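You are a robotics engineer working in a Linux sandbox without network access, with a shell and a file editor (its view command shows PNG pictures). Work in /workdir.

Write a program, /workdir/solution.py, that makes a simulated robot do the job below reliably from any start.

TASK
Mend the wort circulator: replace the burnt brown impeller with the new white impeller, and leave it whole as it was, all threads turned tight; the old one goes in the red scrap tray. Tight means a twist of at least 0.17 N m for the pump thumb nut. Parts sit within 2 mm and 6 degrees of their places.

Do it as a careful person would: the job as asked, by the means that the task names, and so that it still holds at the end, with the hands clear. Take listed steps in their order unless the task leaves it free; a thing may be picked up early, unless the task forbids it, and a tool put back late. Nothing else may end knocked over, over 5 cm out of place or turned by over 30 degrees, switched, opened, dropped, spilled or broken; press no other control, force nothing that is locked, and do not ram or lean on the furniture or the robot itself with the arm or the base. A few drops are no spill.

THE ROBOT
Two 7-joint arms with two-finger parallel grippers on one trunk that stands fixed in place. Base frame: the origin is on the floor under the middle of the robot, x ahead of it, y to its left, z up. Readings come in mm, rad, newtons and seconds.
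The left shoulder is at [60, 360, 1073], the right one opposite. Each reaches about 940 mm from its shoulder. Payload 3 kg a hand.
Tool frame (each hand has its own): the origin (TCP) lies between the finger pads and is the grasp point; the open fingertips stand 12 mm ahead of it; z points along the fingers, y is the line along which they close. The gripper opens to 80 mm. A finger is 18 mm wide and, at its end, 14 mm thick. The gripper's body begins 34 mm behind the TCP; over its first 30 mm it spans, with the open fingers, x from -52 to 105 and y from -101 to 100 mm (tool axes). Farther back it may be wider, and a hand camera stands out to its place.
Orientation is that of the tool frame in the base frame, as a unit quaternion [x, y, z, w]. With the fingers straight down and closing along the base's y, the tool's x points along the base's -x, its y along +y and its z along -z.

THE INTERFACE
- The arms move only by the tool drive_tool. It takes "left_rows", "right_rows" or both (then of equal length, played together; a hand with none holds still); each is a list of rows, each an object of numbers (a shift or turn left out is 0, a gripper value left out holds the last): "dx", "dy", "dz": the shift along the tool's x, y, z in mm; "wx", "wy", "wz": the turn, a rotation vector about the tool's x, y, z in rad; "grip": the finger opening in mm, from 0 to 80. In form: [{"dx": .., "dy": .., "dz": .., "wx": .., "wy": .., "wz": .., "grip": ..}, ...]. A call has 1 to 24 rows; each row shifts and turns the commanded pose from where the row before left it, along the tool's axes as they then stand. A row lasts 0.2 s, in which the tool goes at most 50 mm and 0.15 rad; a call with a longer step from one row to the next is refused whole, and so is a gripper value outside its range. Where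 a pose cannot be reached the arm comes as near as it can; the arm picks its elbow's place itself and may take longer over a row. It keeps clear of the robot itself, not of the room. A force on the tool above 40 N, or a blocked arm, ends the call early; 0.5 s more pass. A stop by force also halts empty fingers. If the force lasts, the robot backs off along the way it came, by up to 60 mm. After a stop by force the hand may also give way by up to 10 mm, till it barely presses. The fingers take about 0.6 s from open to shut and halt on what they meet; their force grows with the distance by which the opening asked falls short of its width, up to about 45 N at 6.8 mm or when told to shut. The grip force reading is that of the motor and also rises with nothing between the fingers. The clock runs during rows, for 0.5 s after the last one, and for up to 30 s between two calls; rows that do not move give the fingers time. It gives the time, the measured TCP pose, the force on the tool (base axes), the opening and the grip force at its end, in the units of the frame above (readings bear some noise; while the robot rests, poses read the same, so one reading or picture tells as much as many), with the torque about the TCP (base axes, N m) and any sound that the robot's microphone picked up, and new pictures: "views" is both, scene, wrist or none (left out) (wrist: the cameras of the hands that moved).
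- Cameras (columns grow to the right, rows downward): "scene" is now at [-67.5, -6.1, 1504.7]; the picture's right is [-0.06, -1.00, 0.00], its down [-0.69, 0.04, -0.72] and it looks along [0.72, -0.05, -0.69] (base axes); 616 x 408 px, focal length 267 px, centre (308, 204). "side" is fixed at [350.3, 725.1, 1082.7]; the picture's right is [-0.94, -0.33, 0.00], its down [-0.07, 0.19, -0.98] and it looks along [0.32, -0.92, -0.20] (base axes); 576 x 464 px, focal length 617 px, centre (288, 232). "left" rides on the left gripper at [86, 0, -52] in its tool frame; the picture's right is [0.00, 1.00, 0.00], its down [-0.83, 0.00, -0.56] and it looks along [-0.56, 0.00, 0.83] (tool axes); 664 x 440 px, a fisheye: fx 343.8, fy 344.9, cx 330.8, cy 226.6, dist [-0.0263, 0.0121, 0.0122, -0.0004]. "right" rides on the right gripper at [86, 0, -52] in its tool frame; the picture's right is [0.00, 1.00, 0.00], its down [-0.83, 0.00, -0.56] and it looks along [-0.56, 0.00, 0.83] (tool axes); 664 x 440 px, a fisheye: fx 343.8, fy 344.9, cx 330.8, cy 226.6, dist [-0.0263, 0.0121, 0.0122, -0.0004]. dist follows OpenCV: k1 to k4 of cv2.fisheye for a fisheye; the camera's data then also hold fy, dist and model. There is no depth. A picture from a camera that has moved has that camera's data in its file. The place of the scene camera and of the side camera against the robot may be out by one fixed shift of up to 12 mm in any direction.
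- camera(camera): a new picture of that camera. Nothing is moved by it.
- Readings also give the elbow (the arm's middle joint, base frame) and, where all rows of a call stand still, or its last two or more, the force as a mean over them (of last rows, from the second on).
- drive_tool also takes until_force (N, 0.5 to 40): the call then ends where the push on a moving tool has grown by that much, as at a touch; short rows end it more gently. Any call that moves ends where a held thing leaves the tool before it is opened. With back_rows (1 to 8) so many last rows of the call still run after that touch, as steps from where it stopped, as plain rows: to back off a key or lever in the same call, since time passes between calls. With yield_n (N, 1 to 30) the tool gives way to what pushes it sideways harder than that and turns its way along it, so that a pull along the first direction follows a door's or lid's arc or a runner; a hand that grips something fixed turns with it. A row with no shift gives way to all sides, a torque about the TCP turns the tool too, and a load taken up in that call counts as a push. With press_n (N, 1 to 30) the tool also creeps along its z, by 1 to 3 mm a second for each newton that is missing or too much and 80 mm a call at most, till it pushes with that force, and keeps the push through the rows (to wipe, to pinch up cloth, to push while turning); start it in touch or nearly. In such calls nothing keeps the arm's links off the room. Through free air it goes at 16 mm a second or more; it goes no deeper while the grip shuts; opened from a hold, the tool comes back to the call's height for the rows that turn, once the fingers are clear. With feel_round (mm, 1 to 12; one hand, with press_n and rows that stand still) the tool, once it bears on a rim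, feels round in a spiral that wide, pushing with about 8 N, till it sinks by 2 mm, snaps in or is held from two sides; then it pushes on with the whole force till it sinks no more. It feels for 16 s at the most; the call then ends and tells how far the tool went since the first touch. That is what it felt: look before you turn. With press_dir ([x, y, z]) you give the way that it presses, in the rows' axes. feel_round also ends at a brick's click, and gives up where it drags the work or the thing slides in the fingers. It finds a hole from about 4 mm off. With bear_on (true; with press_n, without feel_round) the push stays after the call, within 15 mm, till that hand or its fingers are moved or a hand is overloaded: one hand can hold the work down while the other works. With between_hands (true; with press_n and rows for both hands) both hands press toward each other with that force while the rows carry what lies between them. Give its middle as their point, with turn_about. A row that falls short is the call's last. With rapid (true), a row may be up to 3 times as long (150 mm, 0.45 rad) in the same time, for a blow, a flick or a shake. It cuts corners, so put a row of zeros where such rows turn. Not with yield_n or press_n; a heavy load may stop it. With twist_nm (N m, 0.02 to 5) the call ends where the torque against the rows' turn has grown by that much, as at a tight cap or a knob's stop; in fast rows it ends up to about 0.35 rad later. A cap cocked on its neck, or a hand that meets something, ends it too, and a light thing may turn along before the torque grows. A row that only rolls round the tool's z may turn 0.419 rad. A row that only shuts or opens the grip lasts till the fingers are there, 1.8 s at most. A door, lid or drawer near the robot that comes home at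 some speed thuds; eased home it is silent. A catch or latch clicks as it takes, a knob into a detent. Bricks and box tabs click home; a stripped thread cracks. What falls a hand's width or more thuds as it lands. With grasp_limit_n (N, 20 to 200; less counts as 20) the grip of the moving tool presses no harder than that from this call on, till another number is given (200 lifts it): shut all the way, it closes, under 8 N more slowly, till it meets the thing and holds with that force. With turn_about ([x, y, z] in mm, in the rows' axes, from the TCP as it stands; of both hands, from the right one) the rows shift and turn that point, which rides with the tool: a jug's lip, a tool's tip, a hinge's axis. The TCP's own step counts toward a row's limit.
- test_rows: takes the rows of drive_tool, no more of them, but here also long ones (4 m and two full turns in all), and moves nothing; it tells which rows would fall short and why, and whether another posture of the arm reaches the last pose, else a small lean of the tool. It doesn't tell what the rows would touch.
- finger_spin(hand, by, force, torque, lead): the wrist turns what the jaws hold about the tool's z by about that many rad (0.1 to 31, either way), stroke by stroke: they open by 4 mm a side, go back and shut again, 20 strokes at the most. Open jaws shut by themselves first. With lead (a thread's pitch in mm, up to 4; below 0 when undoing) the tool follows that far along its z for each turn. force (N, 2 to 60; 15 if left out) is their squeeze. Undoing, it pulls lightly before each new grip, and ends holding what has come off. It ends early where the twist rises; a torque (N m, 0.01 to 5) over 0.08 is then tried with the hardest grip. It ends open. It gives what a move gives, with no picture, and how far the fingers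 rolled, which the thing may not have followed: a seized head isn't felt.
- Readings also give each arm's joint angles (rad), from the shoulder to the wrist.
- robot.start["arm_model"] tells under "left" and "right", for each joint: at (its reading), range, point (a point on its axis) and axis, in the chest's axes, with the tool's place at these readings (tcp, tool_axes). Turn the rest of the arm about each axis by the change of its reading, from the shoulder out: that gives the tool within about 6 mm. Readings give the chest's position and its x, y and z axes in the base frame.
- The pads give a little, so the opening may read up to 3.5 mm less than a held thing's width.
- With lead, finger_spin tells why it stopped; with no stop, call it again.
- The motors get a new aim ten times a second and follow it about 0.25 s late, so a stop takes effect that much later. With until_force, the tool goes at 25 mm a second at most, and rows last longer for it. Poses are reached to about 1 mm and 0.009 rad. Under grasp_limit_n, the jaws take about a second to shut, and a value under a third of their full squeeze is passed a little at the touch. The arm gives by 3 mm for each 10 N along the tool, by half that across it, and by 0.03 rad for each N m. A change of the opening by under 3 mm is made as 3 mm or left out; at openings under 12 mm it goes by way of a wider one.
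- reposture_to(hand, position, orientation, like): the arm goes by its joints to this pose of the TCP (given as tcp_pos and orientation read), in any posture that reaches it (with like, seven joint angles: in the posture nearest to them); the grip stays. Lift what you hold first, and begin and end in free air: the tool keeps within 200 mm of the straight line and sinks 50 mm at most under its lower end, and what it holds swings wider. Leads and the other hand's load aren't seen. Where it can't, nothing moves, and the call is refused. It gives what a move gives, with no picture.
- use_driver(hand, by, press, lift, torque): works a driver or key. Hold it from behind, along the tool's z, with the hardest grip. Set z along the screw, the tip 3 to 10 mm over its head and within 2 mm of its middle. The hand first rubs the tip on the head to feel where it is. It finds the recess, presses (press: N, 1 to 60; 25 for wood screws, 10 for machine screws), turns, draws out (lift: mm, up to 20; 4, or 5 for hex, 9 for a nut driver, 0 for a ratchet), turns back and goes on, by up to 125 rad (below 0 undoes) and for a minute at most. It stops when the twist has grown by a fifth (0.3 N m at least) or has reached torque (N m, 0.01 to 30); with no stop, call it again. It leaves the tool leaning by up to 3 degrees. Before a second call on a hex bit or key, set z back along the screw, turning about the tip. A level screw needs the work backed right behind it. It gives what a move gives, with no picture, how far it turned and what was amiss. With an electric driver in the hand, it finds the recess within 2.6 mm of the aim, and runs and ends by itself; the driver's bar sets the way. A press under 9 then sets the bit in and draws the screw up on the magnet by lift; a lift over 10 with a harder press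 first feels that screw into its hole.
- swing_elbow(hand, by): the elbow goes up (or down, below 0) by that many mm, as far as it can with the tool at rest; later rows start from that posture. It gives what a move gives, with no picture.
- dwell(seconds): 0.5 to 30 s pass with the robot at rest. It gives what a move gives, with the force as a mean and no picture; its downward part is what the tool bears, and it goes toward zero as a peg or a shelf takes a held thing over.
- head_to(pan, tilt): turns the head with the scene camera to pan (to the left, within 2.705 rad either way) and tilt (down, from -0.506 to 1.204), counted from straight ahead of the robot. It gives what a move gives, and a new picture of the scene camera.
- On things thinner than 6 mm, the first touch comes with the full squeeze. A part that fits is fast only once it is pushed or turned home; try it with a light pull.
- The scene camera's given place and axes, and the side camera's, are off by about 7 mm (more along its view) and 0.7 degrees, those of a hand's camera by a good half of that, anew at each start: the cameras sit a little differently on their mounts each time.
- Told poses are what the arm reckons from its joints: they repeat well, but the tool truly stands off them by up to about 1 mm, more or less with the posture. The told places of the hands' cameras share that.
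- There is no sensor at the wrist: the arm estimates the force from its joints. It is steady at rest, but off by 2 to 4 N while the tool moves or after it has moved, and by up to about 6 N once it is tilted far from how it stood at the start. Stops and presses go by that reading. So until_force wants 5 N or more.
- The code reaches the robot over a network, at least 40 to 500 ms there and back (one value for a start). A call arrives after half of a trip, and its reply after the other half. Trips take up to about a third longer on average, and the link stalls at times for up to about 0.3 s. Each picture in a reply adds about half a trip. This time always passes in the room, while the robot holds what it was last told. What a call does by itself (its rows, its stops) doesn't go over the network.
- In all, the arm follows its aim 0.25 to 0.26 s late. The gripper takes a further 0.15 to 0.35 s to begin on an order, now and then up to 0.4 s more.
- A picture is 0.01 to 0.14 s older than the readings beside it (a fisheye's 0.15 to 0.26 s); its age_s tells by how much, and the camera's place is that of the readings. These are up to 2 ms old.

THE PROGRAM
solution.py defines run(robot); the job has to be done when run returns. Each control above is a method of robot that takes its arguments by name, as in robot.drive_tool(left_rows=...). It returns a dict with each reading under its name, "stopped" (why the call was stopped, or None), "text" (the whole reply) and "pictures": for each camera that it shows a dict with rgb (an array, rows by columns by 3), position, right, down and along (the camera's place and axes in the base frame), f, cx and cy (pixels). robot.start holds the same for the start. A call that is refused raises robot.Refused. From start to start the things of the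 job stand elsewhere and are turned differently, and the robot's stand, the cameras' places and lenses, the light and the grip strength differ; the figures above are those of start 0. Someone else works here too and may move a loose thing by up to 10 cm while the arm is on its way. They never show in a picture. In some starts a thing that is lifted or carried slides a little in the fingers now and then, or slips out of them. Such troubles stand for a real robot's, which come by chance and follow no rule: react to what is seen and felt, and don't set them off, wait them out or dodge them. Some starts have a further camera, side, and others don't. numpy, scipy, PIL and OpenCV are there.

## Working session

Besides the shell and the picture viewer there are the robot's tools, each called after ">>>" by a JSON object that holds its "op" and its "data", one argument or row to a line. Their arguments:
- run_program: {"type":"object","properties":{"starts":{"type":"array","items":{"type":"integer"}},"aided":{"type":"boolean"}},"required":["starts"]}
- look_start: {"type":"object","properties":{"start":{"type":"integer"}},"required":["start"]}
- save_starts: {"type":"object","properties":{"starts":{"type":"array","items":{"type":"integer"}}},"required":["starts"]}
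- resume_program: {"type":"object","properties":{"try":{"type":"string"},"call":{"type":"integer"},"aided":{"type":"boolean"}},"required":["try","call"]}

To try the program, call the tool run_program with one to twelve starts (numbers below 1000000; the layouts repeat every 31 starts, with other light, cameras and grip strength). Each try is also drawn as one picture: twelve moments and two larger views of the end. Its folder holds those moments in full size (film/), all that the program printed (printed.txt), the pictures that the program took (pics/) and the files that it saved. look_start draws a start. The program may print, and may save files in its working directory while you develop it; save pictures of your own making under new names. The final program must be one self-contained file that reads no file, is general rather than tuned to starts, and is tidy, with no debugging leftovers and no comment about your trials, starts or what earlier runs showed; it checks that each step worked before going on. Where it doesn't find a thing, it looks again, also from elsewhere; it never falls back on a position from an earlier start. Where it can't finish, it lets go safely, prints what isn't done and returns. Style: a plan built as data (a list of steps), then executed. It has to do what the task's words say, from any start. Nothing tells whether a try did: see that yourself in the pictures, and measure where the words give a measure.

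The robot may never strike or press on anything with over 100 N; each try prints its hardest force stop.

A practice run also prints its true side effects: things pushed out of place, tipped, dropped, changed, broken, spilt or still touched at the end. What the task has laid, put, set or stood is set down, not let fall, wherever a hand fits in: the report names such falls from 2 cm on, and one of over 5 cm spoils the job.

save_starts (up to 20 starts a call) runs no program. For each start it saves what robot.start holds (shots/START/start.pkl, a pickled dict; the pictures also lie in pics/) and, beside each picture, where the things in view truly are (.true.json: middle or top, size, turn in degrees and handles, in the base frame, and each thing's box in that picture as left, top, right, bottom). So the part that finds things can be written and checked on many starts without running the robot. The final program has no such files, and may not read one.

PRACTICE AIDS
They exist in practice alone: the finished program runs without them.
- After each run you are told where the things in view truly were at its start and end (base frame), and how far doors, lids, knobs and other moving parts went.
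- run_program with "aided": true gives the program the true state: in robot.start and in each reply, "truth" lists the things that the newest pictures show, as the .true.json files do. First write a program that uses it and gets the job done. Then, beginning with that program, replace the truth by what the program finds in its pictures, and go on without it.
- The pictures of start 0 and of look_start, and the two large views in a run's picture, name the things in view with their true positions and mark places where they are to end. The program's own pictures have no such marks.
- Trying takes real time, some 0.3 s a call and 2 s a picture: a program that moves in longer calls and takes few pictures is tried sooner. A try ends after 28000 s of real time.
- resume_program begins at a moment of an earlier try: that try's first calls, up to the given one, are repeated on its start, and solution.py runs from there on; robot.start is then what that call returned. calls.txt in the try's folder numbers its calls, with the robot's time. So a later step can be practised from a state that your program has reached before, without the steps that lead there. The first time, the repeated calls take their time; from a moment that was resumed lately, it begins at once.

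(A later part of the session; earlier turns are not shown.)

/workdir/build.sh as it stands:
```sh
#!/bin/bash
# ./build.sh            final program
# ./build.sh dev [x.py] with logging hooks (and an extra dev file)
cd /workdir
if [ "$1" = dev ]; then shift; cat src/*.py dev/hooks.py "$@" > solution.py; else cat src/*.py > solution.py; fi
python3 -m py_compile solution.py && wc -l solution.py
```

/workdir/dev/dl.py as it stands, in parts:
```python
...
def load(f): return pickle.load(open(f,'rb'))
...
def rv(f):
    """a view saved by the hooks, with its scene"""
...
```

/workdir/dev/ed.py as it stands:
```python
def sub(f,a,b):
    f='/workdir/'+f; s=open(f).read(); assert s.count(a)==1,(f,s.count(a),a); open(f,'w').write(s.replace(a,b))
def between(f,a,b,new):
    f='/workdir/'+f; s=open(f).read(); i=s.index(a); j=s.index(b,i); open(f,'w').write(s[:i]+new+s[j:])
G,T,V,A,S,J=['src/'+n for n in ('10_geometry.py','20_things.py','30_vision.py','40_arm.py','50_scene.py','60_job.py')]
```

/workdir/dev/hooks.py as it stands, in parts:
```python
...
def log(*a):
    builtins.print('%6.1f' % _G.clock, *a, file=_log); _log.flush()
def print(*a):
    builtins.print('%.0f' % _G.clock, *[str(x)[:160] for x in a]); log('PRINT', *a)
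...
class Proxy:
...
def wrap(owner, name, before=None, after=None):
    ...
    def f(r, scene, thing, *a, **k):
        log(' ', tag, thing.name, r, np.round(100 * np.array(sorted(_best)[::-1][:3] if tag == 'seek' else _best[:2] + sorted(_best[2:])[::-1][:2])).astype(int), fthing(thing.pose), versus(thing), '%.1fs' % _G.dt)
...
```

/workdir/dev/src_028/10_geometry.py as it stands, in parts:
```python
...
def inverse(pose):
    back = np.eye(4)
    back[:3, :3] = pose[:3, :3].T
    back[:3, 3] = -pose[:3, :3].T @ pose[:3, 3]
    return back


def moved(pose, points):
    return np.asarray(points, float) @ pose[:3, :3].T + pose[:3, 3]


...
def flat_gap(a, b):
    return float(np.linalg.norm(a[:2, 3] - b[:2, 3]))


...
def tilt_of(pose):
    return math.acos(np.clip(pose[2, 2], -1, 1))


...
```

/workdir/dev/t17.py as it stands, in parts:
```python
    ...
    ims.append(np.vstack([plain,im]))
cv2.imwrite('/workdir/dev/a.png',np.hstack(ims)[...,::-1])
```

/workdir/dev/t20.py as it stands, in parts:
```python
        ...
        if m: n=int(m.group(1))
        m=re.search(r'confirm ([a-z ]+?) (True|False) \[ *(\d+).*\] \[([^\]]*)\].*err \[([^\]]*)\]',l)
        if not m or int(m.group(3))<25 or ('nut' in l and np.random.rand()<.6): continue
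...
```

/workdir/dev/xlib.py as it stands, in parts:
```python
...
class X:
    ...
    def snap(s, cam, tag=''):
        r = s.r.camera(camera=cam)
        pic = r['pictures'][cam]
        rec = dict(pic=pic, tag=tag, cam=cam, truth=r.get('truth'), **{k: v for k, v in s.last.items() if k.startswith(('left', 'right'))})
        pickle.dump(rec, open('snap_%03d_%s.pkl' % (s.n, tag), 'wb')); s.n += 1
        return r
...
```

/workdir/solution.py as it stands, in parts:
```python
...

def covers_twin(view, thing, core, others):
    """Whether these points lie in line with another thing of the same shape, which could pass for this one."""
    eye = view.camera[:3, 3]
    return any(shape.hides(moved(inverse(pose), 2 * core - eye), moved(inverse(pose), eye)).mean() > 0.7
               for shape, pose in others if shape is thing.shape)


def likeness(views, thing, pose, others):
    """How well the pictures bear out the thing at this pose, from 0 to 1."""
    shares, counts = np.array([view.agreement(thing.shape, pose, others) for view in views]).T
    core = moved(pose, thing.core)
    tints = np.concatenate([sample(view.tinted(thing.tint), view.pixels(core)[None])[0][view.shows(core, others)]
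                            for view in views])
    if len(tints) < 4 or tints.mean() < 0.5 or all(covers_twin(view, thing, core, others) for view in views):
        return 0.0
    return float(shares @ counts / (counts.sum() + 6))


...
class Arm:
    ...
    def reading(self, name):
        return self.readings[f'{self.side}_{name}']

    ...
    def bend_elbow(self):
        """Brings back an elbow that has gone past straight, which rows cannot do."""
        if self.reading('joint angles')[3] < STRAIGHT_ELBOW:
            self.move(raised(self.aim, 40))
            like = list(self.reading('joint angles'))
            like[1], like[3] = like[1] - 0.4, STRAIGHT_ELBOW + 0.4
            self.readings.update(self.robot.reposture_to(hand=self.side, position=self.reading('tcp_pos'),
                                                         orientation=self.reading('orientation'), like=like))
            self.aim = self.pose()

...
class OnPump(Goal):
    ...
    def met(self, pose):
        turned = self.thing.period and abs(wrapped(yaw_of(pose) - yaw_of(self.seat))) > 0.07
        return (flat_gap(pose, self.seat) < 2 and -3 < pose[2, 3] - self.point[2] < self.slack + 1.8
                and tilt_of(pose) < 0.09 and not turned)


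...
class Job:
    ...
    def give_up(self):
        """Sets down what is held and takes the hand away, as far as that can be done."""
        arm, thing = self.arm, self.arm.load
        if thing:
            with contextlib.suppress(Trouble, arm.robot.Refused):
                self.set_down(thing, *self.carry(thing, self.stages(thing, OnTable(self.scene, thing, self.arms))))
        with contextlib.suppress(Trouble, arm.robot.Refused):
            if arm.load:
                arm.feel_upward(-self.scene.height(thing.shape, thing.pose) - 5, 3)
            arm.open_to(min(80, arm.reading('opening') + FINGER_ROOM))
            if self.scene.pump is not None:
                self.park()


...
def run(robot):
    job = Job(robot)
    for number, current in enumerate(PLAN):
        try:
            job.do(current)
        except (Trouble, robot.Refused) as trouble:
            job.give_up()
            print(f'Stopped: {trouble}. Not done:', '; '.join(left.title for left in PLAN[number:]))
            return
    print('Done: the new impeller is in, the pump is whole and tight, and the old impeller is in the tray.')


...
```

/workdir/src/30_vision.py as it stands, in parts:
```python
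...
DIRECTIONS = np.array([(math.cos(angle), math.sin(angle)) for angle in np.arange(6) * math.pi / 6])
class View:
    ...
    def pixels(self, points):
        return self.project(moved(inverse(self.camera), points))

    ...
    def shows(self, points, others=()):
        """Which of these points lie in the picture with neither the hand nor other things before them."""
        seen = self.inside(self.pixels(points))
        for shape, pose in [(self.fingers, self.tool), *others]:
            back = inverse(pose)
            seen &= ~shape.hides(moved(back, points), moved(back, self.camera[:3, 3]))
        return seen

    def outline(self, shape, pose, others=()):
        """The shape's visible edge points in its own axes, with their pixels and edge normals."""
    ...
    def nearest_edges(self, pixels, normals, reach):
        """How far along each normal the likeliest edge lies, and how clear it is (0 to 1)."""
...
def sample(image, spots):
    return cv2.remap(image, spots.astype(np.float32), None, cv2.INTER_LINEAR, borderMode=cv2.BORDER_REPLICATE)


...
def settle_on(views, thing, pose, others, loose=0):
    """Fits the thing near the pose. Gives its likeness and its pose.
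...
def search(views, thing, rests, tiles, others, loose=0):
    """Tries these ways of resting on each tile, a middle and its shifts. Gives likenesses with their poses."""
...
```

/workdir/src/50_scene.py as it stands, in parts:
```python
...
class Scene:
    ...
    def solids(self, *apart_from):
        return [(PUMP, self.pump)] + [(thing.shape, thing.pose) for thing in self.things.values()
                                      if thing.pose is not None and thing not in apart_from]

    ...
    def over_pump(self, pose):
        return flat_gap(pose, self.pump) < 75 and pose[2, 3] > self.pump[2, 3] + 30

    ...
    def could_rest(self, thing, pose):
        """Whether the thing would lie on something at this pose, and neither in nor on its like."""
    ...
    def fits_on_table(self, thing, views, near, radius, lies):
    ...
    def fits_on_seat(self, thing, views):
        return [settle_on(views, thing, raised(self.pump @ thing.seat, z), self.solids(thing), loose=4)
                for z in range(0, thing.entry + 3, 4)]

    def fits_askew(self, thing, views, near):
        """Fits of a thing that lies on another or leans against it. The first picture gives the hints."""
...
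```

```bash
cd /workdir && grep -B14 -A8 "falls short of where" runs/029_start60/log.txt | cut -c1-170; python3 dev/an.py 029_start5[45] 170 | grep -v test_rows | head -60; awk 'length>120{print FILENAME": "FNR}' src/*.py; python3 -m pyflakes solution.py 2>&1 | head
```

```text
 716.8    #334 r 24 {'until_force': 7.0} [  24.6 -161.4   62.7] y90 l31 r-0.5 F [-2.5 -0.4 -1.3] Tz 0.18 o 14.4 40.9 
 718.7    #335 r 5 {'until_force': 7.0} [  25.1 -160.8   56.1] y90 l31 r-0.5 F [-1.1  0.4 -0.5] Tz 0.0 o 14.4 41.2 STOP stopped in row 5 (right hand): the force on the to
 720.2    #336 r 1  [  25.1 -160.9   56.1] y90 l30 r-0.5 F [-1.   0.1 -0.4] Tz 0.01 o 32.4 0.1 
 721.4    #337 r 2  [  25.1 -135.8   98.9] y90 l31 r-0.5 F [-0.2 -1.2 -0.6] Tz 0.02 o 32.4 0.0 
 721.4  plan new impeller OnPump  ('right', '[  24.  -164.    56.5] y-15 l0 r0.0', 'grip', array([-0. ,  0. , 56.5])) 0.1s
 723.2    #338 r 19  [  18.6 -139.2   99.9] y76 l27 r-0.0 F [-1.2 -1.9 -0.9] Tz 0.01 o 32.4 0.0  right hand out of reach, approached as far as the arm can: row 4 (row 4: 
 724.2  view v038 right [  18.7 -139.2   99.8] y76 l27 r-0.0
 724.2   confirm new impeller True [82 84 83 30] [  25.4 -163.5   -0.2] yaw-15.0 tilt0.0  1.0s
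 726.8    #341 r 1  [  18.  -139.   139.6] y76 l27 r-0.2 F [-1.2 -1.8 -1. ] Tz 0.14 o 32.4 0.0 
 728.5    REPOSTURE heard None [0.291, 1.246, -0.08, 0.55, -0.325, 1.581, -1.035]
 729.5    #343 r 16  [  16.7 -140.6  138.4] y73 l25 r-0.3 F [-0.6 -1.6 -0.9] Tz -0.09 o 32.4 0.1  right hand out of reach, approached as far as the arm can: row 1 (row 1:
 730.8    #344 r 12  [  14.3 -141.7  137.6] y70 l25 r-0.0 F [-0.9 -0.5 -1.7] Tz 0.09 o 32.4 0.1  right hand out of reach, approached as far as the arm can: row 1 (row 1: 
 732.0    #345 r 12  [  14.  -143.3  135.5] y65 l23 r0.5 F [-1.4 -1.6 -0.4] Tz -0.04 o 32.4 0.0  right hand out of reach, approached as far as the arm can: row 2 (row 2: 
 735.0    #346 r 11  [  21.8 -157.8  115.4] y9 l7 r3.6 F [-0.9 -1.  -0.2] Tz 0.03 o 32.4 0.1 
 735.0 PRINT fit the new impeller: the right arm falls short of where it is to go
 735.0  plan new impeller OnPump  ('right', '[  25.4 -163.5   56.3] y-15 l-0 r-0.0', 'grip', array([-0. ,  0. , 56.5])) 0.1s
 736.9    #347 r 5  [  25.4 -162.8  106.7] y-15 l0 r0.1 F [-1.5  0.2  1.9] Tz -0.01 o 32.4 0.0 
 737.9  view v039 right [  25.4 -163.1  106.5] y-15 l0 r0.1
 737.9   confirm new impeller True [66 66 66 44] [  25.6 -164.    -0.1] yaw-15.0 tilt0.0  1.0s
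 740.6    #350 r 1  [  25.1 -164.1  106.2] y-15 l0 r0.1 F [-1.6  0.2  1.7] Tz 0.09 o 32.4 0.0 
 743.4    #351 r 10 {'until_force': 7.0} [  25.1 -164.    57. ] y-15 l0 r0.1 F [-1.3 -0.9 -0.2] Tz -0.01 o 32.4 0.1 
 745.0    #352 r 2  [  24.9 -163.9   57. ] y-15 l0 r-0.0 F [-0.5 -0.6  1.5] Tz -0.01 o 15.1 40.8 
 746.2    #353 r 2 {'until_force': 30} [  25.3 -164.1   64.7] y-15 l-0 r0.1 F [ 0.  -0.5 -1.6] Tz -0.07 o 15.1 41.2 
## 029_start54
  - set the right nut aside
     220.7 PRINT INDUCED right nut [ 14.5 -158.9 86.4] yaw17.3 tilt0.1
     226.1 PRINT set the right nut aside: the right nut slipped out of the fingers
     227.1 confirm right nut False [ 0 0 28 22] [ 19.8 -198.1 81.5] yaw-1.1 tilt0.3 | err [ 4. -28.6 81.6] true yaw -57.0 tilt 0 0.5s
     230.1 confirm right nut True [ 0 0 85 52] [ 15.3 -169.9 -0. ] yaw0.2 tilt0.0 | err [-0.3 -0.4 0.1] true yaw -57.0 tilt 0 0.5s
  - put the old impeller in the tray
     494.5 calibrated left [695. -0.4 745.1] -0.22 [ 81.7 2.4 -50. ]
     501.3 confirm old impeller True [49 53] [ 0.6 -0. 36. ] yaw-30.0 tilt0.1 | err [ 0.6 -0.4 0.1] true yaw -90.0 tilt 0 0.1s
  - fit the new impeller
     554.1 PRINT INDUCED new impeller [ -30.2 -128.5 75.9] yaw-59.7 tilt4.6
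     555.6 #217 l 4 [ -25.4 -125.5 161.4] y-58 l4 r-0.0 F [-0.4 -1.7 -0.5] Tz 0.01 o 26.1 0.0 heard: thud
     559.4 PRINT fit the new impeller: the new impeller slipped out of the fingers
     560.3 confirm new impeller False [ 2 3 48 47] [ -27.4 -121.9 105.4] yaw-57.8 tilt4.6 | err [ 86.4 -71.1 110.4] true yaw -108.0 tilt 73 1.1s
     565.4 confirm new impeller False [13 10 44 20] [ -27.4 -121.9 105.4] yaw-57.8 tilt4.6 | err [ 86.4 -71.1 110.4] true yaw -108.0 tilt 73 0.7s
     570.0 seek new impeller True [56 29 27] [-136.1 -39.4 15.7] yaw-29.3 tilt73.8 | err [0.2 0.5 0.6] true yaw -108.0 tilt 73 20.5s
     627.0 confirm new impeller True [16 23 51 18] [ -65.3 -113. 0.6] yaw0.2 tilt0.1 | err [ 2.3 -0.2 0.6] true yaw -59.0 tilt 0 1.3s
  - put the head back
     684.2 PRINT INDUCED head [ -8. -310.2 65.1] yaw-29.8 tilt0.2
     689.5 PRINT put the head back: the head slipped out of the fingers
     690.5 confirm head True [ 3 4 68 68] [ -5.3 -307.4 -0.1] yaw-28.1 tilt0.1 | err [ 0.2 -0.1 -0. ] true yaw -118.0 tilt 0 5.2s
     699.8 confirm head False [ 6 7 17 14] [ -5.3 -307.4 -0.1] yaw-28.1 tilt0.1 | err [-18.8 60.9 -0. ] true yaw -120.0 tilt 0 5.5s
     708.1 confirm head False [ 8 12 26 19] [ -5.3 -307.4 -0.1] yaw-28.1 tilt0.1 | err [-18.8 60.9 -0. ] true yaw -120.0 tilt 0 5.4s
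     716.0 seek head True [59 59 57] [ 13. -368.1 -0. ] yaw-29.6 tilt0.0 | err [-0.5 0.4 0.1] true yaw -120.0 tilt 0 23.3s
  - put the right nut on its stud
     807.9 PRINT INDUCED right nut [ 10.7 -167.5 63.3] yaw-29.6 tilt18.9
     813.0 PRINT put the right nut on its stud: the right nut slipped out of the fingers
     814.0 confirm right nut False [0 0 0 0] [ 15.2 -160.8 83.1] yaw-19.0 tilt18.6 | err [55.8 21.5 82.8] true yaw -124.0 tilt 180 0.2s
     817.5 confirm right nut False [0 0 0 0] [ 15.2 -160.8 83.1] yaw-19.0 tilt18.6 | err [55.8 21.5 82.8] true yaw -124.0 tilt 180 0.2s
     820.2 seek right nut True [49 15] [ -39. -183.4 -0.2] yaw0.2 tilt0.0 | err [-0.7 0.4 -0.1] true yaw -124.0 tilt 180 0.2s
     866.0 load right nut moved [-0.3 0. -0.2] [-0.1 0.4 -0. ] agree 0.41 | err [ 0.4 -0.7 0. ] true yaw -157.0 tilt 110
     878.4 confirm right nut False [ 0 0 19 17] [ -33. -171. 16.4] yaw135.0 tilt110.0 | err [-19.9 19.1 5.7] true yaw -85.0 tilt 0 0.5s
     883.8 confirm right nut True [ 0 0 85 56] [ -18.6 -185. -0. ] yaw0.2 tilt0.0 | err [-0.3 -0.3 0.1] true yaw -85.0 tilt 0 0.6s
     912.0 #450 r 2 {'press_n': 10, 'feel_round': 4} [ 0.4 -51.9 92.7] y90 l-1 r0.2 F [-0.8 -0.8 1.7] Tz -0.05 o 22.7 43.2 STOP2 it sank and bears again, or is held from two 
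  - see that the old impeller is in the tray
    1398.4 confirm old impeller True [50 49 44 38] [ 36.8 271.1 3.9] yaw45.0 tilt0.1 | err [ 0.9 0.5 -0. ] true yaw -21.0 tilt 0 0.9s
## 029_start55
  - set the right nut aside
     212.4 PRINT INDUCED right nut [-22.4 -98.5 89.3] yaw43.2 tilt16.5
     217.0 PRINT set the right nut aside: the right nut slipped out of the fingers
     217.8 confirm right nut False [0 0 0 0] [ -37.2 -133.7 91.1] yaw23.8 tilt16.2 | err [44.5 23.2 90.9] true yaw -56.0 tilt 180 0.2s
     220.9 confirm right nut False [0 0 0 0] [ -37.2 -133.7 91.1] yaw23.8 tilt16.2 | err [44.5 23.2 90.9] true yaw -56.0 tilt 180 0.2s
     223.2 seek right nut True [47 46] [ -80.5 -154.5 -0.2] yaw-0.0 tilt0.0 | err [-0.4 0.8 0. ] true yaw -56.0 tilt 180 0.2s
  - set the left nut aside
     386.9 PRINT INDUCED left nut [ -24.4 -147.7 84.1] yaw30.2 tilt0.1
     387.9 #98 r 2 [ -25. -148.5 79.6] y30 l-0 r-0.1 F [ 1.3 -1.3 -0.4] Tz 0.1 o 33.0 0.0 heard: thud
     391.4 PRINT set the left nut aside: the left nut slipped out of the fingers
     392.2 confirm left nut True [ 0 0 76 55] [ -24.4 -148.2 -0. ] yaw-0.1 tilt0.0 | err [-0.2 0.2 0.2] true yaw -3.0 tilt 0 0.7s
  - put the old impeller in the tray
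     450.3 PRINT INDUCED old impeller [ 1.4 0.2 96.3] yaw15.0 tilt1.9
     454.9 PRINT put the old impeller in the tray: the old impeller slipped out of the fingers
     455.7 confirm old impeller True [ 0 0 64 61] [ 1.5 0.5 36.3] yaw0.0 tilt1.8 | err [0.6 0.7 0.5] true yaw -87.0 tilt 0 0.4s
     474.1 load old impeller moved [1.9 0. 1.2] [0.1 3.5 0. ] agree 0.58 | err [ 0.7 0.5 -0.3] true yaw -60.0 tilt 3
  - fit the new impeller
     490.6 confirm new impeller True [54 55 54 25] [-130.3 -227.8 -0.1] yaw0.0 tilt0.0 | err [-0.1 0.5 0.1] true yaw 92.0 tilt 0 1.1s
     507.6 load new impeller moved [-0.3 0.1 -0.1] [0.1 0.3 0. ] agree 0.49 | err [0.9 0.6 0.5] true yaw 107.0 tilt 0
  - put the right nut on its stud
     593.9 load right nut moved [-0.7 -0.2 0.9] [-0. 8.1 0. ] agree 0.46 | err [ 0. 0.5 -0.2] true yaw -128.0 tilt 110
     605.3 confirm right nut False [ 0 0 24 22] [ -65. -251. 16.4] yaw135.0 tilt110.0 | err [-18.1 25.6 5.8] true yaw -160.0 tilt 0 0.6s
     610.2 confirm right nut True [ 0 0 56 55] [ -49.5 -271.5 16. ] yaw179.9 tilt180.0 | err [ 2.8 -0.1 0.2] true yaw -160.0 tilt 0 0.7s
python3.13: No module named pyflakes
```

```bash
cd /workdir && grep -B1 "confirm new impeller False" runs/029_start54/log.txt | cut -c1-100; cat > dev/t23.py <<'EOF'
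# seat ghosts and brightness of true things
exec(open('/workdir/dev/dl.py').read())
import collections
cv2.setNumThreads(1)
def bright(v,T,pose,o):
    colour=cv2.GaussianBlur(v.rgb,(0,0),1.2)+1; r=colour[...,1:]/colour[...,:1]; g=(np.abs(np.log(r))<.4).all(2)&(colour[...,1]>40)
    b=colour[...,1]/np.median(colour[...,1][g]); core=moved(pose,T.core); s=v.shows(core,o)
    return np.median(sample(b,v.pixels(core)[None])[0][s]) if s.sum()>3 else np.nan
D=collections.defaultdict(list)
for d in sorted(glob.glob('runs/02[689]*')):
    n=None
    for l in open(d+'/log.txt'):
        m=re.search(r'view v(\d+)',l)
        if m: n=int(m.group(1))
        m=re.search(r'confirm (head|new impeller) True.*err \[([^\]]*)\]',l)
        if m and max(abs(float(x)) for x in m.group(2).split())<3:
            v=rv(d+'/v%03d.pkl'%n); sc=v.scene; T=sc.things[m.group(1)]; o=sc.solids(T)
            s,p=settle_on([v],T,T.pose,o)
            if s>.45: D['true',T.name,bool(sc.over_pump(p))].append((s,bright(v,T,p,o)))
        m=re.search(r'load (old impeller|head|new impeller)|confirm (old impeller|new impeller) True',l)
        if m:
            v=rv(d+'/v%03d.pkl'%n); sc=v.scene
            if sc.over_pump(sc.things['head'].pose) and v.snap['load']!='head': continue
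            for name in ('new impeller','head'):
                T=sc.things[name]
                if v.snap['load']==name or sc.over_pump(T.pose) or (name!='head' and flat_gap(sc.things['old impeller'].pose,sc.pump)<10): continue
                s,p=max(sc.fits_on_seat(T,[v]),key=lambda f:f[0]*sc.could_rest(T,f[1]))
                if s>0: D['ghost',name].append((s,bright(v,T,p,sc.solids(T))))
for k in D:
    a=np.array(D[k]); print(k,len(a),'score',np.percentile(a[:,0],(0,50,90,100)),'bright',np.nanpercentile(a[:,1],(0,5,50,95,100)), a[np.argsort(-a[:,0])[:4]].ravel() if k[0]=='ghost' else '')
EOF
time python3 dev/t23.py
```

```text
 560.3  view v030 left [ -24.7 -125.2  190.6] y-58 l5 r0.0
 560.3   confirm new impeller False [ 2  3 48 47] [ -27.4 -121.9  105.4] yaw-57.8 tilt4.6 | err [ 86
--
 565.4  view v031 left [ -75.6 -124.3  185.4] y-0 l-0 r-0.3
 565.4   confirm new impeller False [13 10 44 20] [ -27.4 -121.9  105.4] yaw-57.8 tilt4.6 | err [ 86
('true', 'head', True) 59 score [0.63 0.71 0.75 0.77] bright [0.58 0.67 0.76 0.85 0.89] 
('true', 'head', False) 58 score [0.53 0.65 0.74 0.79] bright [0.64 0.8  0.89 0.98 1.  ] 
('ghost', 'head') 146 score [0.08 0.17 0.24 0.48] bright [0.2  0.23 0.4  0.99 1.13] [0.48 0.75 0.35 0.46 0.35 1.13 0.34 0.6 ]
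('true', 'new impeller', False) 29 score [0.53 0.64 0.69 0.7 ] bright [0.71 0.75 0.98 1.16 1.27] 
('ghost', 'new impeller') 59 score [0.02 0.2  0.51 0.67] bright [0.19 0.37 0.42 0.93 1.13] [0.67 0.42 0.66 0.4  0.61 0.55 0.54 0.42]
('true', 'new impeller', True) 25 score [0.65 0.68 0.7  0.71] bright [0.45 0.65 0.79 0.99 1.03] 
real	2m4.691s
user	2m3.317s
sys	0m1.221s
```

```bash
cd /workdir && python3 - <<'EOF'
s=open('dev/t23.py').read()
s=s.replace("append((s,bright(v,T,p,o)))","append((s,bright(v,T,p,o))); K['true',T.name,bool(sc.over_pump(p))].append((d,n,p))").replace("append((s,bright(v,T,p,sc.solids(T))))","append((s,bright(v,T,p,sc.solids(T)))); K['ghost',name].append((d,n,p))").replace("D=coll","K=collections.defaultdict(list); D=coll")
s+="pickle.dump((dict(D),dict(K)),open('dev/t23.pkl','wb'))\n"
open('dev/t23.py','w').write(s)
EOF
python3 dev/t23.py >/dev/null; cat > dev/t24.py <<'EOF'
exec(open('/workdir/dev/dl.py').read())
D,K=load('dev/t23.pkl'); ims=[]
def crop(k,i):
    d,n,p=K[k][i]; v=rv(d+'/v%03d.pkl'%n); T=v.scene.things[k[1]]; pts,px,_=v.outline(T.shape,p,v.scene.solids(T))
    c=v.pixels(moved(p,T.middle)).astype(int); R=80
    im=cv2.copyMakeBorder(np.clip(v.rgb,0,255).astype(np.uint8),2*R,2*R,2*R,2*R,0)[c[1]+R:c[1]+3*R,c[0]+R:c[0]+3*R]; im=cv2.resize(im,None,fx=2,fy=2)
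    for q in px[::2]: cv2.circle(im,tuple(((q-c+R+.5)*2).astype(int)),1,(0,255,0),-1)
    cv2.putText(im,'%s %.2f b%.2f n%d'%(k[0],*D[k][i],len(px)),(3,18),0,.55,(255,255,0),2); return im
k=('ghost','new impeller'); a=np.array(D[k]); r1=[crop(k,i) for i in np.argsort(-a[:,0])[:4]]; r2=[crop(k,i) for i in np.argsort(-a[:,0])[4:7]]
k=('ghost','head'); a=np.array(D[k]); r2+=[crop(k,i) for i in np.argsort(-a[:,0])[:1]]
k=('true','new impeller',True); a=np.array(D[k]); r3=[crop(k,i) for i in np.argsort(a[:,1])[:4]]
cv2.imwrite('dev/a.png',np.vstack([np.hstack(r) for r in (r1,r2,r3)])[...,::-1])
EOF
python3 dev/t24.py
```

```text
(no output)
```

View /workdir/dev/a.png

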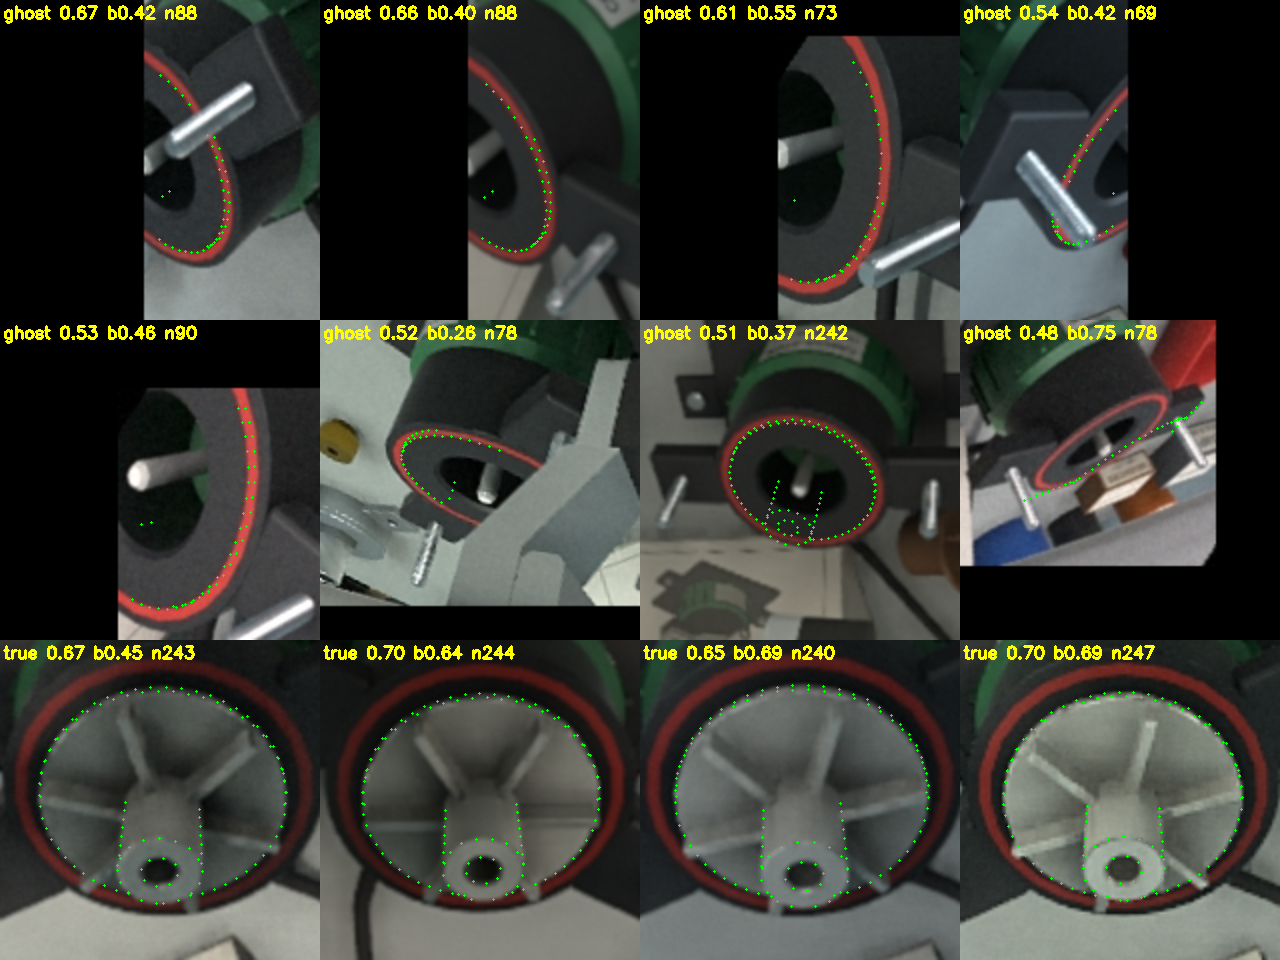

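```bash
cd /workdir && python3 - <<'EOF'
exec(open('/workdir/dev/ed.py').read())
between(V,"    def agreement(","def sample(",'''    def explained(self, pixels, normals, others):
        """Which of these edge points would show as well if only the other things were there."""
        taken = np.zeros(len(pixels), bool)
        for _, theirs, their_normals in (self.outline(shape, pose) for shape, pose in others):
            apart = pixels[:, None] - theirs
            taken |= ((np.abs(normals @ their_normals.T) > 0.93) & (np.abs(apart).max(2) < 3.5)
                      & (np.abs((apart * their_normals).sum(2)) < 2)).any(1)
        return taken

    def agreement(self, shape, pose, others=()):
        """The share of the shape's own outline that the picture shows, and how many points were tried.

        It is the share in the direction that fares worst, so that one long edge cannot pass for a shape.
        """
        _, pixels, normals = self.outline(shape, pose, others)
        own = ~self.explained(pixels, normals, others)
        pixels, normals = pixels[own], normals[own]
        if len(pixels) < 12:
            return 0.0, len(pixels)
        offset, clear = self.nearest_edges(pixels, normals, 1.0)
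        _, cell, crowd = np.unique(pixels // 3 @ (1, 1000), return_inverse=True, return_counts=True)
        weights = (DIRECTIONS @ normals.T) ** 2 / crowd[cell]
        return float(min(weights @ (clear * np.exp(-0.5 * offset ** 2)) / weights.sum(1))), len(pixels)


''')
EOF
cat > dev/t25.py <<'EOF'
# true scores at confirm events, now against the log
exec(open('/workdir/dev/dl.py').read())
import collections
cv2.setNumThreads(1)
D=collections.defaultdict(list)
for d in sorted(glob.glob('runs/02[689]*')):
    n=None
    for l in open(d+'/log.txt'):
        m=re.search(r'view v(\d+)',l)
        if m: n=int(m.group(1))
        m=re.search(r'confirm ([a-z ]+?) (True|False) \[ *(\d+).*\] \[([^\]]*)\].*err \[([^\]]*)\]',l)
        if not m or int(m.group(3))<40 or max(abs(float(x)) for x in m.group(5).split())>3: continue
        v=rv(d+'/v%03d.pkl'%n); sc=v.scene; T=sc.things[m.group(1)]; o=sc.solids(T); t0=time.time()
        s,p=settle_on([v],T,T.pose,o)
        D[T.name.replace('left ','').replace('right ',''),bool(sc.over_pump(p))].append([int(m.group(3))/100,s,time.time()-t0])
for k in sorted(D):
    a=np.array(D[k]); print(k,len(a),'min',a.min(0),'p10',np.percentile(a,10,axis=0),'med',np.median(a,0))
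EOF
(python3 dev/t25.py > /tmp/a.txt 2>&1 & python3 dev/t23.py | grep ghost; wait; cat /tmp/a.txt)
```

```text
('ghost', 'head') 146 score [0.04 0.1  0.19 0.35] bright [0.2  0.23 0.44 1.05 1.27] [0.35 0.46 0.29 1.19 0.25 0.92 0.25 0.5 ]
('ghost', 'new impeller') 55 score [0.   0.14 0.23 0.41] bright [0.19 0.37 0.42 1.04 1.2 ] [0.41 0.78 0.33 0.81 0.26 0.45 0.25 0.41]
('head', False) 58 min [0.53 0.53 0.06] p10 [0.59 0.59 0.07] med [0.65 0.65 0.09]
('head', True) 59 min [0.63 0.62 0.14] p10 [0.66 0.65 0.15] med [0.71 0.7  0.2 ]
('new impeller', False) 29 min [0.53 0.51 0.05] p10 [0.56 0.55 0.06] med [0.64 0.64 0.08]
('new impeller', True) 25 min [0.65 0.62 0.07] p10 [0.66 0.63 0.07] med [0.68 0.65 0.08]
('nut', False) 159 min [0.42 0.42 0.03] p10 [0.71 0.71 0.04] med [0.77 0.77 0.04]
('nut', True) 53 min [0.59 0.62 0.05] p10 [0.62 0.65 0.05] med [0.68 0.71 0.06]
('old impeller', False) 73 min [0.5  0.51 0.05] p10 [0.52 0.53 0.05] med [0.59 0.59 0.09]
('old impeller', True) 31 min [0.43 0.42 0.06] p10 [0.5  0.51 0.07] med [0.56 0.58 0.08]
('tray', False) 26 min [0.43 0.43 0.04] p10 [0.49 0.49 0.05] med [0.65 0.64 0.06]
```

```bash
cd /workdir && grep -E "view v|seek|confirm" runs/027_start27/log.txt | sed -n 12,26p | cut -c1-140; cat > dev/t26.py <<'EOF'
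exec(open('/workdir/dev/dl.py').read())
covers_twin=lambda *a: False
d='runs/027_start27'
vs=[rv(d+'/v%03d.pkl'%int(n)) for n in sys.argv[1:]]; sc=vs[0].scene; T=sc.things['right nut']; P=sc.pump; T.dropped=True
near=moved(P,(0,52,80))
for f in (sc.fits_askew(T,vs,near),sc.fits_on_table(T,vs,near,150,T.lies)):
    for s,p in sorted(f,key=lambda x:-x[0])[:3]: print('%.2f'%s,moved(inverse(P)@p,T.middle).round(),round(math.degrees(tilt_of(p))),sc.could_rest(T,p))
EOF
```

```text
  32.0   seek new impeller True [71 71 28 22] [-126.8  -23.5    0.1] yaw44.8 tilt0.1 | err [-0.2  0.7  0.2] true yaw 149.0 tilt 0 3.4s
  58.8  view v010 right [ -0.3 -52.8 139.9] y67 l-0 r-0.1
 211.7  view v011 right [ -12.3 -100.4  109.4] y49 l-21 r0.1
 211.7   confirm right nut False [0 0 0 0] [ -8.3 -95.8  95.4] yaw48.6 tilt21.5 | err [-64.    9.7  91.9] true yaw -178.0 tilt 163 0.2s
 215.8  view v012 right [-60.9 -98.9 185.3] y0 l-0 r0.1
 215.8   confirm right nut False [ 0  0 14  4] [ -8.3 -95.8  95.4] yaw48.6 tilt21.5 | err [-64.    9.7  91.9] true yaw -178.0 tilt 163 0.4s
 218.1  view v013 right [-100.6  -49.2  220.3] y0 l-0 r0.1
 218.1   seek right nut True [68 60 53 52] [ 45.4 -52.7   6.5] yaw-143.9 tilt54.2 | err [0.9 3.6 0.3] true yaw -178.0 tilt 163 6.1s
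 229.2  view v014 right [-100.6  -49.2  220.3] y0 l-0 r0.1
 229.2   confirm right nut False [0 0 0 0] [ 45.4 -52.7   6.5] yaw-143.9 tilt54.2 | err [0.9 3.6 0.3] true yaw -178.0 tilt 163 0.3s
 231.7  view v015 right [-20.5 -57.7 185.3] y0 l-0 r-0.0
 231.7   confirm right nut False [0 0 0 0] [ 45.4 -52.7   6.5] yaw-143.9 tilt54.2 | err [0.9 3.6 0.3] true yaw -178.0 tilt 163 0.3s
 233.8  view v016 right [-51.6  -7.7 220.1] y0 l-0 r-0.0
 233.8   seek right nut False [42 27 26 24] [ 45.4 -52.7   6.5] yaw-143.9 tilt54.2 | err [0.9 3.6 0.3] true yaw -178.0 tilt 163 6.0s
 242.8  view v017 right [-130.1 -220.1  299.4] y0 l-0 r0.0
```

```bash
cd /workdir && grep -E "view v|seek right nut True" runs/027_start27/log.txt | sed -n 20,30p | cut -c1-120; python3 dev/t26.py 12 13 11; python3 dev/t26.py 17 18; python3 dev/t26.py 20 21 19
```

```text
 247.2  view v018 right [-130.3   40.   299.7] y0 l-0 r-0.0
 247.2   seek right nut True [51 51 49 49] [ 40.5 -58.4  -0. ] yaw44.8 tilt0.0 | err [-0.1  2.  -2.9] true yaw -178.0 ti
 258.8  view v019 right [-130.2   39.9  299.8] y0 l-0 r-0.0
 261.7  view v020 right [-19.7 -58.6 185.1] y0 l-0 r-0.0
 263.9  view v021 right [-49.8  -8.6 219.9] y0 l-0 r-0.0
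 273.8  view v022 right [-129.6 -219.7  300.2] y0 l-0 r0.0
 278.3  view v023 right [-130.1   39.7  299.7] y0 l-0 r-0.0
 278.3   seek right nut True [47 46 43 43] [ 44.2 -56.6  16. ] yaw-135.2 tilt180.0 | err [ 3.8  0.7 -2.9] true yaw -178.
 294.7  view v024 right [-130.1   39.7  299.7] y0 l-0 r-0.0
 297.4  view v025 right [-19.8 -56.8 184.6] y0 l-0 r-0.0
 299.6  view v026 right [-45.7  -7.  219.1] y0 l-0 r-0.0
0.13 [-8. 48. 87.] 48 False
0.12 [-3. 51. 85.] 124 True
0.11 [-14.  36.  93.] 118 True
0.41 [ 40. -59.  10.] 90 True
0.38 [ 40. -58.  10.] 88 True
0.37 [ 40. -59.  10.] 55 False
0.20 [-15.  41.  94.] 61 True
0.16 [-15.  41.  94.] 58 True
0.12 [-7. 48. 87.] 130 False
0.53 [ 41. -58.  10.] 0 True
0.50 [ 39. -59.  13.] 53 True
0.50 [ 39. -59.  12.] 54 True
0.08 [-2. 52. 85.] 129 True
0.00 [-0. 52. 84.] 46 False
0.00 [-23.  33. 109.] 77 False
0.00 [54. 58. 10.] 0 True
0.00 [54. 80. 10.] 0 True
0.00 [ 42. 100.  10.] 0 True
```

```bash
cd /workdir && python3 - <<'EOF'
exec(open('/workdir/dev/ed.py').read())
between(V,"def covers_twin(","def likeness(","")
sub(V," or all(covers_twin(view, thing, core, others) for view in views)","")
sub(S,'''                and tilt_of(pose) < 0.09 and not turned)''','''                and tilt_of(pose) < 0.09 and not turned and not self.thing.dropped)''')
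sub(A,'''            self.readings.update(self.robot.reposture_to(hand=self.side, position=self.reading('tcp_pos'),
                                                         orientation=self.reading('orientation'), like=like))
''','''            with contextlib.suppress(self.robot.Refused):
                self.readings.update(self.robot.reposture_to(hand=self.side, position=self.reading('tcp_pos'),
                                                             orientation=self.reading('orientation'), like=like))
''')
sub(J,"        except (Trouble, robot.Refused) as trouble:","        except Exception as trouble:")
sub(J,'''            with contextlib.suppress(Trouble, arm.robot.Refused):
                self.set_down''','''            with contextlib.suppress(Exception):
                self.set_down''')
sub(J,'''        with contextlib.suppress(Trouble, arm.robot.Refused):
            if arm.load:''','''        with contextlib.suppress(Exception):
            if arm.load:''')
EOF
cat >> dev/hooks.py <<'EOF'
wrap(Job, 'give_up', before=lambda job: log(traceback.format_exc()))
EOF
./build.sh && cp solution.py dev/sol_030.py && awk 'length>120' solution.py
```

```text
1697 solution.py
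```

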